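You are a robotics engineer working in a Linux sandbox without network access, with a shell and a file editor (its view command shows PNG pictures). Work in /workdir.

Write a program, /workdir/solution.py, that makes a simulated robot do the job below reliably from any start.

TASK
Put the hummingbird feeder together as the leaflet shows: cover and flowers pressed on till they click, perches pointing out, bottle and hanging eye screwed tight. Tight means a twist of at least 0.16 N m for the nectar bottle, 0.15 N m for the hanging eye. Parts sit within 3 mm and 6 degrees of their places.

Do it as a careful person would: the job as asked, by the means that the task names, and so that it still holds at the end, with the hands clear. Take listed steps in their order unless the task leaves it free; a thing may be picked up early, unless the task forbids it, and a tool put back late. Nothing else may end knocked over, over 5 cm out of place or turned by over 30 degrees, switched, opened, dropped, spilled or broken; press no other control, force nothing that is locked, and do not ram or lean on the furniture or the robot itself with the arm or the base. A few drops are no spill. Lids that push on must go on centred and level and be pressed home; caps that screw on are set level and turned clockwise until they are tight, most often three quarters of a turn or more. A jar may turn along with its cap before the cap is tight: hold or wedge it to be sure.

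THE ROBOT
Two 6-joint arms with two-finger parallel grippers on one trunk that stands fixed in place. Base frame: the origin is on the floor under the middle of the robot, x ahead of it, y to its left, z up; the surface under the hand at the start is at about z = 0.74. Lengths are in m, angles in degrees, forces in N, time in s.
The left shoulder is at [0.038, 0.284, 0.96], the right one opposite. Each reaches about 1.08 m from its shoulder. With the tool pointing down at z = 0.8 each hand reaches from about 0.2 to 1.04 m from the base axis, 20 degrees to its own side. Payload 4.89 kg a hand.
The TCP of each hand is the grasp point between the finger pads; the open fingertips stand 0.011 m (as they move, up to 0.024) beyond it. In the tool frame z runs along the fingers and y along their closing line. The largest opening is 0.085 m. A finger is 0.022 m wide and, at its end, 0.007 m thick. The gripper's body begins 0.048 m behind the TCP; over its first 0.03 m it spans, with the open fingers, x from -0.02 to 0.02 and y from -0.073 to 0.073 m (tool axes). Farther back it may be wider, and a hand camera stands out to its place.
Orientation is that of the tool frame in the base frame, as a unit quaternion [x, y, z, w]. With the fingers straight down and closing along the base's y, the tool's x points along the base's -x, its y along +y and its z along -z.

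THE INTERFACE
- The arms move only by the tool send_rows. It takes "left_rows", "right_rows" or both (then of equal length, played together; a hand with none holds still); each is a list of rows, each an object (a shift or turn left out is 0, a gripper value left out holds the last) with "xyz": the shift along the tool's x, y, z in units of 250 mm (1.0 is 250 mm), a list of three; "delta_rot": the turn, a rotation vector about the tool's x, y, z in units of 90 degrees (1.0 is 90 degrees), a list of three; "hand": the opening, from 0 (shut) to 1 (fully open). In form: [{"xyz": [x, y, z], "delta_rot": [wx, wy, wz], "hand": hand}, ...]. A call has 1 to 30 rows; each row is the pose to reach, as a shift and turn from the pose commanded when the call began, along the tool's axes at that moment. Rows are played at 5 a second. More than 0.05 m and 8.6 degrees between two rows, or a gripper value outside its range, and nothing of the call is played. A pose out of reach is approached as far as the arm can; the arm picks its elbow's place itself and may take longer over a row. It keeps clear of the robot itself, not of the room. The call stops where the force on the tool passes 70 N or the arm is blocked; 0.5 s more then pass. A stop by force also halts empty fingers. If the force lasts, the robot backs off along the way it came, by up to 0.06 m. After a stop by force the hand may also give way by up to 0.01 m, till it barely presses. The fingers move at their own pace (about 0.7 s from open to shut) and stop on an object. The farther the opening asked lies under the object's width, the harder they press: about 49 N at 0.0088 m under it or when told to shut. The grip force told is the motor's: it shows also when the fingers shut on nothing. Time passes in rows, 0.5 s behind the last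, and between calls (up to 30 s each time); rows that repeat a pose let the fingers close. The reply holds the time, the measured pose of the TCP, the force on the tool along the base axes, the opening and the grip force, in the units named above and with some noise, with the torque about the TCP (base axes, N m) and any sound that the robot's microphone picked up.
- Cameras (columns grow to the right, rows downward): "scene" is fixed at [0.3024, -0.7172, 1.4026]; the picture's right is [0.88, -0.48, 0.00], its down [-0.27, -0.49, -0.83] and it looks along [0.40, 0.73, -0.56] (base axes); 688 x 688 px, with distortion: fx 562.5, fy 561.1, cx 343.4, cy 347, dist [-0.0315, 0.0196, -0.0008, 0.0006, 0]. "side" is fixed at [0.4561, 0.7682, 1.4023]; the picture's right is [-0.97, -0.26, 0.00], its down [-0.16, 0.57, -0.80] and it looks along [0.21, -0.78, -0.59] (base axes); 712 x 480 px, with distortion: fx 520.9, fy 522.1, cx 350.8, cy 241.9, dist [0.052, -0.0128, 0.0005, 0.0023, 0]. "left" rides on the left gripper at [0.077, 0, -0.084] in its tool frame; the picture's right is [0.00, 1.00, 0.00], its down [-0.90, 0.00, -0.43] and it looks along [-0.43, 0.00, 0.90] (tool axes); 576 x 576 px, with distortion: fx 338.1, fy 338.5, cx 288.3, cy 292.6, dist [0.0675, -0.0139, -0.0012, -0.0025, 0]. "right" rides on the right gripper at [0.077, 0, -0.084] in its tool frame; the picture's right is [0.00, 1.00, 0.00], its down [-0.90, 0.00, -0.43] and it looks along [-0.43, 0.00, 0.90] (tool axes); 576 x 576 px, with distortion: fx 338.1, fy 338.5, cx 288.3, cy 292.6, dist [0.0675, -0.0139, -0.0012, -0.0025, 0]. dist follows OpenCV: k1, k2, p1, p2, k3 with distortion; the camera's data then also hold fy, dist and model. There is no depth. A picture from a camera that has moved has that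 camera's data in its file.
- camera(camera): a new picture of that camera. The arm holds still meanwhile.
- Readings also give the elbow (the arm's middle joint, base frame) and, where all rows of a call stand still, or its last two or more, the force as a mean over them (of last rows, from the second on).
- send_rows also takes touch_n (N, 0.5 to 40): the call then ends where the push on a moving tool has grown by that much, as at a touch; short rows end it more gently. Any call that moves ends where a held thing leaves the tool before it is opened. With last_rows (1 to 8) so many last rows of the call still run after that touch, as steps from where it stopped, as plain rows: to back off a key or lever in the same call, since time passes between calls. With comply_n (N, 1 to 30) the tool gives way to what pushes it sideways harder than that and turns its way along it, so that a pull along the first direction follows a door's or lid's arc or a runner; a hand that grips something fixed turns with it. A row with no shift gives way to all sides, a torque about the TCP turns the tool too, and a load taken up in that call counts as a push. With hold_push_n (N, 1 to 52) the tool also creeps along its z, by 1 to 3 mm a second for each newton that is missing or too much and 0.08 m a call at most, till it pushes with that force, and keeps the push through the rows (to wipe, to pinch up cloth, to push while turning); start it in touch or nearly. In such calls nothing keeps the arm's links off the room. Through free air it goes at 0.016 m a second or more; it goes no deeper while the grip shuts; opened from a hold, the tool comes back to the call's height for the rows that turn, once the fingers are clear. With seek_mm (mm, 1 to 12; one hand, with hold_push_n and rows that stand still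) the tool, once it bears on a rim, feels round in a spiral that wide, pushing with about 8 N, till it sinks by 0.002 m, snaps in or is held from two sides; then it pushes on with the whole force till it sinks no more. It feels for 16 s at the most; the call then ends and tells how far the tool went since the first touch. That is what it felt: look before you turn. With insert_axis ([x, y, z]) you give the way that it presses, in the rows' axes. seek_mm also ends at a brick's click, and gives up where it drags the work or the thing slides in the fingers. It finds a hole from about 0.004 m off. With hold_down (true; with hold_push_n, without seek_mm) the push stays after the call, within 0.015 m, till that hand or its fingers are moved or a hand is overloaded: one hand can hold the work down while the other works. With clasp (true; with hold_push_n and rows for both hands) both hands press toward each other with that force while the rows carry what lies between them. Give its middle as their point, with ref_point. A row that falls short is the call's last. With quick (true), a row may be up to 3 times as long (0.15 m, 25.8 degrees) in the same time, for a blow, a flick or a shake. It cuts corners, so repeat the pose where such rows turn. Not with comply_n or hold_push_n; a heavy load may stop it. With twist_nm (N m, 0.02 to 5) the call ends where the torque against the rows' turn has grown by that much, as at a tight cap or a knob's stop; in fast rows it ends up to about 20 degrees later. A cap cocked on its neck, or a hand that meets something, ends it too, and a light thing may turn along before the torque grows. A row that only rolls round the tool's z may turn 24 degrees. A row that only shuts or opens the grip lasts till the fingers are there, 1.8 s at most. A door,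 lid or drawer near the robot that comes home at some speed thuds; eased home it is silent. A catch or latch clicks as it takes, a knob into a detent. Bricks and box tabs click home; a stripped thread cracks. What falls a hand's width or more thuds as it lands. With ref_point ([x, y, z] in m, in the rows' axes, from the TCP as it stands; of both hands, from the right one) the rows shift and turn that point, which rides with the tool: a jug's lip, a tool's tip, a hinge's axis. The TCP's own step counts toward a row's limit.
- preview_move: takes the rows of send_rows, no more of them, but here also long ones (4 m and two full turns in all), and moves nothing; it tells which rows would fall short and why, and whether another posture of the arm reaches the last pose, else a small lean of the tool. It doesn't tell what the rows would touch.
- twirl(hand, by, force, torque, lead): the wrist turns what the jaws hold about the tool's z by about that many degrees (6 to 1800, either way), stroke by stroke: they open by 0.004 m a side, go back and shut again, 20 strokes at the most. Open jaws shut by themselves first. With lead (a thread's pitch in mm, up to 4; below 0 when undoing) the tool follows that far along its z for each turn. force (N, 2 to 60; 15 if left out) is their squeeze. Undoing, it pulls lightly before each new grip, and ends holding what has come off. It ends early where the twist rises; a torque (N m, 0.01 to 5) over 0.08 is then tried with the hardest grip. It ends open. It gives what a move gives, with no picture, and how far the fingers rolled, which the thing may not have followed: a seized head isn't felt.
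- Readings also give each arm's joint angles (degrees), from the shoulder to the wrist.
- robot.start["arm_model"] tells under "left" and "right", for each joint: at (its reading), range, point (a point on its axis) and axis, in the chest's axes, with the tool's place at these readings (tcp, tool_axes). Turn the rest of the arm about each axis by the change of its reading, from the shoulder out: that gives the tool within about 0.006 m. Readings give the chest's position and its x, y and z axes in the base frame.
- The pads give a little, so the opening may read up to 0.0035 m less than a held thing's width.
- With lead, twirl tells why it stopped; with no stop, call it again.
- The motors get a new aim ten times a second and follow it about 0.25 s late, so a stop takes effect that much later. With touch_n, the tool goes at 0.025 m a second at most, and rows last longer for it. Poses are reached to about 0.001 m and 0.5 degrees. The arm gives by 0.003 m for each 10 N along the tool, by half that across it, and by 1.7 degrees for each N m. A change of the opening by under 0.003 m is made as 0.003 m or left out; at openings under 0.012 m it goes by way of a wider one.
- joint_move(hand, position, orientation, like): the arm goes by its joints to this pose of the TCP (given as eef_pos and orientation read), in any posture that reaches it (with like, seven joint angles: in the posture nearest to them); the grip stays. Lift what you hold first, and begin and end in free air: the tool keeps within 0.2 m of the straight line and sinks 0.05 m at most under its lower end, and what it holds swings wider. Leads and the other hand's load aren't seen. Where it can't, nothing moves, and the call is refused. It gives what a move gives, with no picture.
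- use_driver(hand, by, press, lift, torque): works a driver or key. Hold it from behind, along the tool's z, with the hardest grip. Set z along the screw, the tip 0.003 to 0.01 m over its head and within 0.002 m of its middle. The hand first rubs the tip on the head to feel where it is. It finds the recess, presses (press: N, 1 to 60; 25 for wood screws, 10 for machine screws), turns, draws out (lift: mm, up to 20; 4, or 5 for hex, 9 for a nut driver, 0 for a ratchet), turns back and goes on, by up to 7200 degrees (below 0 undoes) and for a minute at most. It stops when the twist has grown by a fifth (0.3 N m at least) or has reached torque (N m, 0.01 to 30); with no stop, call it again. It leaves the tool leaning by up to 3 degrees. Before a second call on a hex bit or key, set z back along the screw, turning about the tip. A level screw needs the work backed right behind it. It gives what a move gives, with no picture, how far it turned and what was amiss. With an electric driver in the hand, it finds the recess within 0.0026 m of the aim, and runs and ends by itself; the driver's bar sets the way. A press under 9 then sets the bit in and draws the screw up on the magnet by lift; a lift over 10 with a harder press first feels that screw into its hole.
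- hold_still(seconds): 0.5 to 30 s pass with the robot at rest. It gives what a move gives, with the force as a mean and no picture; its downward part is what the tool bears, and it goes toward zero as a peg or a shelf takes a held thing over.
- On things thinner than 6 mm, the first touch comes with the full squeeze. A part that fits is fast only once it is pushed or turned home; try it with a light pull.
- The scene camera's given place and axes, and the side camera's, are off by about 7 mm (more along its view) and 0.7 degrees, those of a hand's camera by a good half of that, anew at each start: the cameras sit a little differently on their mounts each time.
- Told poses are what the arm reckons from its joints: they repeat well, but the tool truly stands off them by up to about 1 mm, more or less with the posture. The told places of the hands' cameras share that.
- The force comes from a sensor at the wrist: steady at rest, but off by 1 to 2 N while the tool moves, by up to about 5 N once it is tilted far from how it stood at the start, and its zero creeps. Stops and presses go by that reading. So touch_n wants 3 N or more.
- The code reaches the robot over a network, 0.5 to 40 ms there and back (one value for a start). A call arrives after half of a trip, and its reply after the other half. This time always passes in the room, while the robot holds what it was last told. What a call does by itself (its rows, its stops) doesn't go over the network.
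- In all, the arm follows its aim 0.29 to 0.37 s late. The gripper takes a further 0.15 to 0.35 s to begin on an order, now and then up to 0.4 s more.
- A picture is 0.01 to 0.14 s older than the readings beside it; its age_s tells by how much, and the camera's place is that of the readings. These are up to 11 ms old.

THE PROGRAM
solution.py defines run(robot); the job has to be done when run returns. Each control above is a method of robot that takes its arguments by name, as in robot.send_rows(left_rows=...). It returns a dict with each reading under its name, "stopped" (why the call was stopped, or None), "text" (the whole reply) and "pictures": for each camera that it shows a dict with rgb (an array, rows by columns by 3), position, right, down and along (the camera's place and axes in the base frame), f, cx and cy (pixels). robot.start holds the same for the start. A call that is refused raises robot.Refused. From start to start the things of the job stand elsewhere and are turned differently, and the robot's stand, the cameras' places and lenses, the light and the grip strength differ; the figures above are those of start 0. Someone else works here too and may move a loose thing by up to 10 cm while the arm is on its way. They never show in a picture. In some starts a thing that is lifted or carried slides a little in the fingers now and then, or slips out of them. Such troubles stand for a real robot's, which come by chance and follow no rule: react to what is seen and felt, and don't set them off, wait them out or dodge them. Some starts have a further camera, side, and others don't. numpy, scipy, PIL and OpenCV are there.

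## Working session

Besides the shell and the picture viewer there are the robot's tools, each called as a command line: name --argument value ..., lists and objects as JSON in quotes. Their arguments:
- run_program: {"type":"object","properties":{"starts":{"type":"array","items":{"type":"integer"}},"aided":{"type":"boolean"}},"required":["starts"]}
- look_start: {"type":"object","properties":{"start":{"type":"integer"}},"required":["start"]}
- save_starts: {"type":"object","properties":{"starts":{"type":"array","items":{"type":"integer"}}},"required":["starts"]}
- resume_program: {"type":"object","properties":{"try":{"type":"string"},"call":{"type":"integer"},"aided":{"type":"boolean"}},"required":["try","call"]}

Start 0 reads:
clock: 0.0
left_eef_pos: [0.5205, 0.208, 1.078]
left_orientation: [0.0, 1.0, 0.0, 0.0]
left_contact_force: [0.0, 0.0, 0.0]
left_moment: [0.0, 0.0, 0.0]
left_gripper_width: 0.0853
left_finger_force: 0.0
left_joint angles: [9.3, 0.3, 0.0, 99.3, 99.6, 90.0, 9.3]
left_elbow: [0.061, 0.4129, 1.385]
right_eef_pos: [0.6565, -0.2784, 1.0868]
right_orientation: [0.001, 1.0, 0.0, 0.0]
right_contact_force: [0.0, 0.0, 0.0]
right_moment: [0.0, 0.0, 0.0]
right_gripper_width: 0.0853
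right_finger_force: 0.0
right_joint angles: [0.8, 14.8, 0.0, 81.3, 96.2, 90.0, 0.8]
right_elbow: [0.1681, -0.4122, 1.3709]
chest position: [0.0001, 0.0, 0.9599]
chest axes: [[1.0, -0.0004, 0.0], [0.0004, 1.0, 0.0], [0.0, 0.0, 1.0]]
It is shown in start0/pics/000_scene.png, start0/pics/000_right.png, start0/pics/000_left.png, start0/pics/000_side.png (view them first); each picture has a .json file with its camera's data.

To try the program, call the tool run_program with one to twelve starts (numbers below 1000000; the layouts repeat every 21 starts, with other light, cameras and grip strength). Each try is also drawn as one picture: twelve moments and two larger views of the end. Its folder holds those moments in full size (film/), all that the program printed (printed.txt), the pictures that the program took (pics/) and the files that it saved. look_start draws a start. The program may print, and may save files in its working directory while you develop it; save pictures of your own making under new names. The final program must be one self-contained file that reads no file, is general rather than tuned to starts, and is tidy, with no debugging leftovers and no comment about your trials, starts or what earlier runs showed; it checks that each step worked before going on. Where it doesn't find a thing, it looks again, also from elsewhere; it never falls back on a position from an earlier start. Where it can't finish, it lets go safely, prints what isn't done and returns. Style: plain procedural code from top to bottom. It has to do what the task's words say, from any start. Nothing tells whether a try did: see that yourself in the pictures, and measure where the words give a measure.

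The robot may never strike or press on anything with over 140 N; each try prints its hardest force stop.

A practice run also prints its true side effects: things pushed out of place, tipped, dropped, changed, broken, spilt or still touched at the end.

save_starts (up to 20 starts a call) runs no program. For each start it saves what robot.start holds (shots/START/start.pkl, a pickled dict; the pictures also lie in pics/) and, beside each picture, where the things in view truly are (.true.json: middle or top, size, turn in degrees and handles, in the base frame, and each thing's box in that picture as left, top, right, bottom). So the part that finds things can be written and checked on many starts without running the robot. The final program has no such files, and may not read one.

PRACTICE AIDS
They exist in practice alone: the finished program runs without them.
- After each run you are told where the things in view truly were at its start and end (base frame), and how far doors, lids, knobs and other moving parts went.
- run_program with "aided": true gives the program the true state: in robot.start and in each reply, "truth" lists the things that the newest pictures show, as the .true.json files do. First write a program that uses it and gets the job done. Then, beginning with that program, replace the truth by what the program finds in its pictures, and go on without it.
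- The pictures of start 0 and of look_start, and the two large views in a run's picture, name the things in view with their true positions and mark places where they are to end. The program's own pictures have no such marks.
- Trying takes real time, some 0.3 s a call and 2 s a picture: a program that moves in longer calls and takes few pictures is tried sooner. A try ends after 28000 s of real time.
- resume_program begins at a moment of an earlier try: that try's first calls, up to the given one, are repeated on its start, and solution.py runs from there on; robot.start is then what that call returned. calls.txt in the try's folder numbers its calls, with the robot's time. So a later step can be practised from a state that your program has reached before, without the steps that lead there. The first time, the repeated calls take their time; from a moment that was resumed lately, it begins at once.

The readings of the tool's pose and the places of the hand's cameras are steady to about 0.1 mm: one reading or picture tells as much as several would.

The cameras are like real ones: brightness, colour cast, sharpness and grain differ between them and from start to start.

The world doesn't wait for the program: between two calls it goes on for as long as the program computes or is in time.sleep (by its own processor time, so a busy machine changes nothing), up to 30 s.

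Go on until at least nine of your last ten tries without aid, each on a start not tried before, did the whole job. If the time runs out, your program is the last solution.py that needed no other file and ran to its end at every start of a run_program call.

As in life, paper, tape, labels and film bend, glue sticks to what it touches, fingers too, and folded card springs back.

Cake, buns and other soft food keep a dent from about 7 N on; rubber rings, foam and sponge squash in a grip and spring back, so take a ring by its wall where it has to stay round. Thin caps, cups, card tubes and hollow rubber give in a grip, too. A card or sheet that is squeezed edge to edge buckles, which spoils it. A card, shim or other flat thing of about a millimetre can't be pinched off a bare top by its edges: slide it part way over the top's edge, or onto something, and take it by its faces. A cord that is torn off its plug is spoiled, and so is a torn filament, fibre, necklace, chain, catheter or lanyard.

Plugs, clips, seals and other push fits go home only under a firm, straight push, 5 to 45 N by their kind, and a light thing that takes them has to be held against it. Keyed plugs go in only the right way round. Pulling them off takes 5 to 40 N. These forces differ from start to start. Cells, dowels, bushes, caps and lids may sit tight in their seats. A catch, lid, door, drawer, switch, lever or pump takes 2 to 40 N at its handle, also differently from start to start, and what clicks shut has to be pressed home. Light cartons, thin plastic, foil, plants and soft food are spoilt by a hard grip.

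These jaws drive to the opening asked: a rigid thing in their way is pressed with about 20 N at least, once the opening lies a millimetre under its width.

```bash
cd /workdir; ls -laR . | head -60; cat start0/pics/*.json | head -100; nproc; free -g; python3 --version
```

```text
.:
total 16
drwxr-xr-x  4 agent agent 4096 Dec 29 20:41 .
drwxr-xr-x 22 root  root  4096 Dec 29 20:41 ..
drwxr-xr-x  2 agent agent 4096 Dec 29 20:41 pics
drwxr-xr-x  3 agent agent 4096 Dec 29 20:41 start0

./pics:
total 8
drwxr-xr-x 2 agent agent 4096 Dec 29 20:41 .
drwxr-xr-x 4 agent agent 4096 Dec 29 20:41 ..

./start0:
total 12
drwxr-xr-x 3 agent agent 4096 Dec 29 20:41 .
drwxr-xr-x 4 agent agent 4096 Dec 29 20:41 ..
drwxr-xr-x 2 agent agent 4096 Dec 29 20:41 pics

./start0/pics:
total 2032
drwxr-xr-x 2 agent agent   4096 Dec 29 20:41 .
drwxr-xr-x 3 agent agent   4096 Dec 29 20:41 ..
-rw-r--r-- 1 agent agent    277 Jan  1  1970 000_left.json
-rw-r--r-- 1 agent agent 452727 Jan  1  1970 000_left.png
-rw-r--r-- 1 agent agent    277 Jan  1  1970 000_right.json
-rw-r--r-- 1 agent agent 426739 Jan  1  1970 000_right.png
-rw-r--r-- 1 agent agent    276 Jan  1  1970 000_scene.json
-rw-r--r-- 1 agent agent 636318 Jan  1  1970 000_scene.png
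-rw-r--r-- 1 agent agent    275 Jan  1  1970 000_side.json
-rw-r--r-- 1 agent agent 532086 Jan  1  1970 000_side.png
{"position": [0.4443, 0.2082, 1.1625], "right": [0.0002, 1.0, -0.0003], "down": [0.9023, -0.0001, 0.4311], "along": [0.4311, -0.0004, -0.9023], "f": 338.1, "cx": 288.3, "cy": 292.6, "fy": 338.5, "dist": [0.0675, -0.0139, -0.0012, -0.0025, 0], "model": "radial", "age_s": 0.119}{"position": [0.579, -0.2782, 1.1716], "right": [0.0003, 1.0, -0.0004], "down": [0.9021, -0.0001, 0.4315], "along": [0.4315, -0.0006, -0.9021], "f": 338.1, "cx": 288.3, "cy": 292.6, "fy": 338.5, "dist": [0.0675, -0.0139, -0.0012, -0.0025, 0], "model": "radial", "age_s": 0.121}{"position": [0.3024, -0.7172, 1.4026], "right": [0.8768, -0.4808, 0.0], "down": [-0.2688, -0.4901, -0.8292], "along": [0.3987, 0.727, -0.559], "f": 562.5, "cx": 343.4, "cy": 347.0, "fy": 561.1, "dist": [-0.0315, 0.0196, -0.0008, 0.0006, 0], "model": "radial", "age_s": 0.129}{"position": [0.4561, 0.7682, 1.4023], "right": [-0.9652, -0.2615, 0.0], "down": [-0.1556, 0.5743, -0.8037], "along": [0.2102, -0.7758, -0.595], "f": 520.9, "cx": 350.8, "cy": 241.9, "fy": 522.1, "dist": [0.052, -0.0128, 0.0005, 0.0023, 0], "model": "radial", "age_s": 0.116}2
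               total        used        free      shared  buff/cache   available
Mem:               3           0           3           0           0           3
Swap:              0           0           0
Python 3.13.15
```

View /workdir/start0/pics/000_scene.png

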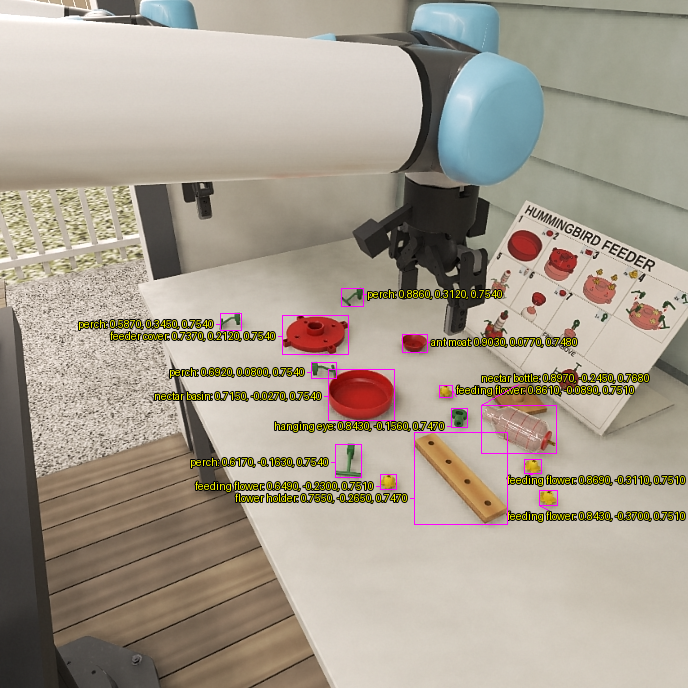

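View /workdir/start0/pics/000_right.png

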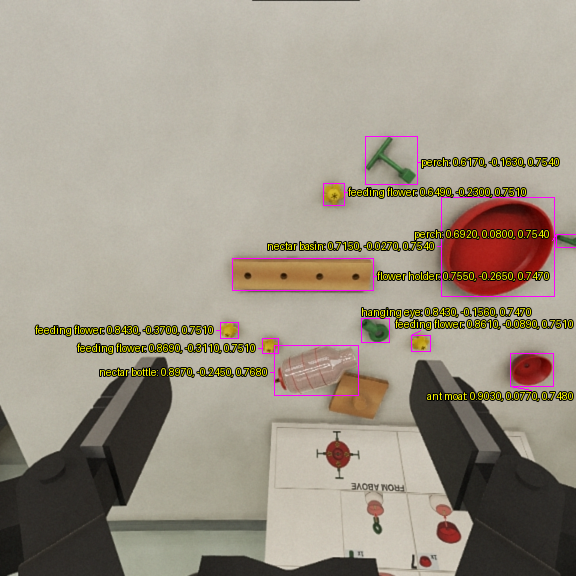

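View /workdir/start0/pics/000_left.png

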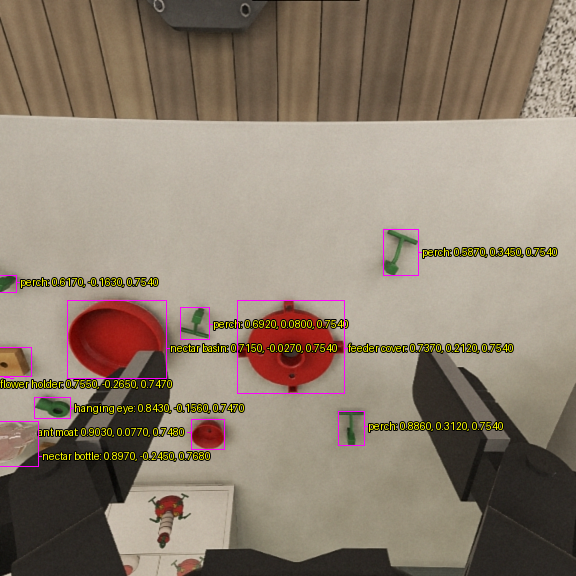

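View /workdir/start0/pics/000_side.png

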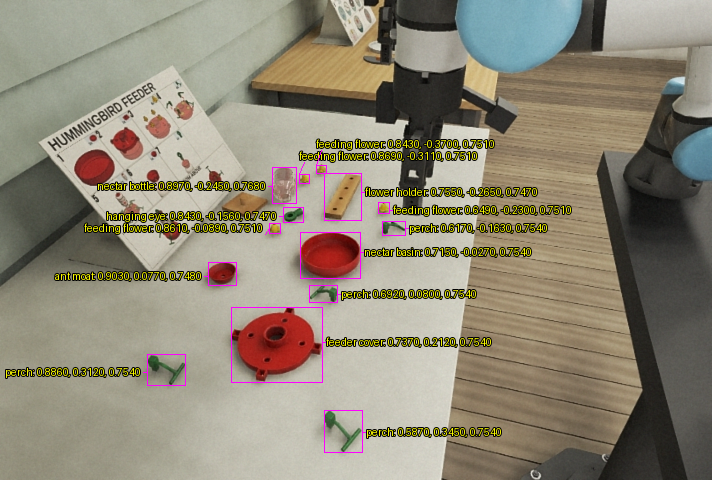

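save_starts --starts '[0,1,2,3,4,5,6,7,8,9,10,11,12,13,14,15,16,17,18,19]'

```text
shots/0: start.pkl, pics/000_scene.true.json, pics/000_right.true.json, pics/000_left.true.json, pics/000_side.true.json
shots/1: start.pkl, pics/000_scene.true.json, pics/000_right.true.json, pics/000_left.true.json, pics/000_side.true.json
shots/2: start.pkl, pics/000_scene.true.json, pics/000_right.true.json, pics/000_left.true.json, pics/000_side.true.json
shots/3: start.pkl, pics/000_scene.true.json, pics/000_right.true.json, pics/000_left.true.json, pics/000_side.true.json
shots/4: start.pkl, pics/000_scene.true.json, pics/000_right.true.json, pics/000_left.true.json, pics/000_side.true.json
shots/5: start.pkl, pics/000_scene.true.json, pics/000_right.true.json, pics/000_left.true.json, pics/000_side.true.json
shots/6: start.pkl, pics/000_scene.true.json, pics/000_right.true.json, pics/000_left.true.json, pics/000_side.true.json
shots/7: start.pkl, pics/000_scene.true.json, pics/000_right.true.json, pics/000_left.true.json, pics/000_side.true.json
shots/8: start.pkl, pics/000_scene.true.json, pics/000_right.true.json, pics/000_left.true.json, pics/000_side.true.json
shots/9: start.pkl, pics/000_scene.true.json, pics/000_right.true.json, pics/000_left.true.json, pics/000_side.true.json
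shots/10: start.pkl, pics/000_scene.true.json, pics/000_right.true.json, pics/000_left.true.json, pics/000_side.true.json
shots/11: start.pkl, pics/000_scene.true.json, pics/000_right.true.json, pics/000_left.true.json, pics/000_side.true.json
shots/12: start.pkl, pics/000_scene.true.json, pics/000_right.true.json, pics/000_left.true.json, pics/000_side.true.json
shots/13: start.pkl, pics/000_scene.true.json, pics/000_right.true.json, pics/000_left.true.json, pics/000_side.true.json
shots/14: start.pkl, pics/000_scene.true.json, pics/000_right.true.json, pics/000_left.true.json, pics/000_side.true.json
shots/15: start.pkl, pics/000_scene.true.json, pics/000_right.true.json, pics/000_left.true.json, pics/000_side.true.json
shots/16: start.pkl, pics/000_scene.true.json, pics/000_right.true.json, pics/000_left.true.json, pics/000_side.true.json
shots/17: start.pkl, pics/000_scene.true.json, pics/000_right.true.json, pics/000_left.true.json, pics/000_side.true.json
shots/18: start.pkl, pics/000_scene.true.json, pics/000_right.true.json, pics/000_left.true.json, pics/000_side.true.json
shots/19: start.pkl, pics/000_scene.true.json, pics/000_right.true.json, pics/000_left.true.json, pics/000_side.true.json
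```

```bash
cd /workdir; ls -R shots | head -50; cat shots/0/pics/*right*.true.json
```

```text
shots:
0
1
10
11
12
13
14
15
16
17
18
19
2
3
4
5
6
7
8
9

shots/0:
pics
start.pkl

shots/0/pics:
000_left.json
000_left.png
000_left.true.json
000_right.json
000_right.png
000_right.true.json
000_scene.json
000_scene.png
000_scene.true.json
000_side.json
000_side.png
000_side.true.json

shots/1:
pics
start.pkl

shots/1/pics:
000_left.json
000_left.png
000_left.true.json
000_right.json
000_right.png
{"time_s": 0.0, "things": [{"name": "nectar basin", "centre": [0.715, -0.027, 0.754], "size": [0.12, 0.12, 0.028], "yaw": 3.0, "tilt": 0, "foot_top_z": [0.74, 0.768], "box": [441, 197, 554, 296]}, {"name": "perch", "centre": [0.617, -0.163, 0.754], "size": [0.048, 0.04, 0.029], "yaw": -125.0, "tilt": 0, "foot_top_z": [0.739, 0.768], "box": [365, 136, 417, 184]}, {"name": "perch", "centre": [0.692, 0.08, 0.754], "size": [0.048, 0.04, 0.029], "yaw": -19.0, "tilt": 0, "foot_top_z": [0.739, 0.768], "box": [556, 234, 578, 247]}, {"name": "perch", "centre": [0.587, 0.345, 0.754], "size": [0.048, 0.04, 0.029], "yaw": 158.0, "tilt": 0, "foot_top_z": [0.739, 0.768]}, {"name": "perch", "centre": [0.886, 0.312, 0.754], "size": [0.048, 0.04, 0.029], "yaw": 180.0, "tilt": 0, "foot_top_z": [0.739, 0.768]}, {"name": "ant moat", "centre": [0.903, 0.077, 0.748], "size": [0.054, 0.054, 0.016], "yaw": 119.0, "tilt": 0, "foot_top_z": [0.74, 0.756], "box": [510, 353, 553, 386]}, {"name": "feeder cover", "centre": [0.737, 0.212, 0.754], "size": [0.155, 0.155, 0.028], "yaw": -87.0, "tilt": 0, "foot_top_z": [0.74, 0.768]}, {"name": "feeding flower", "centre": [0.861, -0.089, 0.751], "size": [0.025, 0.024, 0.022], "yaw": 107.0, "tilt": 0, "foot_top_z": [0.74, 0.762], "box": [411, 335, 430, 351]}, {"name":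 "feeding flower", "centre": [0.869, -0.311, 0.751], "size": [0.025, 0.024, 0.022], "yaw": 94.0, "tilt": 0, "foot_top_z": [0.74, 0.762], "box": [262, 338, 278, 353]}, {"name": "feeding flower", "centre": [0.843, -0.37, 0.751], "size": [0.025, 0.024, 0.022], "yaw": 21.0, "tilt": 0, "foot_top_z": [0.74, 0.762], "box": [220, 322, 238, 338]}, {"name": "feeding flower", "centre": [0.649, -0.23, 0.751], "size": [0.025, 0.024, 0.022], "yaw": 84.0, "tilt": 0, "foot_top_z": [0.74, 0.762], "box": [323, 183, 344, 205]}, {"name": "nectar bottle", "centre": [0.897, -0.245, 0.768], "size": [0.056, 0.056, 0.126], "yaw": -68.0, "tilt": 90, "foot_top_z": [0.74, 0.796], "box": [274, 345, 358, 395]}, {"name": "hanging eye", "centre": [0.843, -0.156, 0.747], "size": [0.029, 0.016, 0.044], "yaw": 140.0, "tilt": 98, "foot_top_z": [0.736, 0.758], "box": [361, 318, 389, 342]}, {"name": "flower holder", "centre": [0.755, -0.265, 0.747], "size": [0.184, 0.04, 0.014], "yaw": -90.0, "tilt": 0, "foot_top_z": [0.74, 0.754], "box": [232, 258, 373, 290]}]}
```

save_starts --starts '[20]'

```text
shots/20: start.pkl, pics/000_scene.true.json, pics/000_right.true.json, pics/000_left.true.json, pics/000_side.true.json
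```

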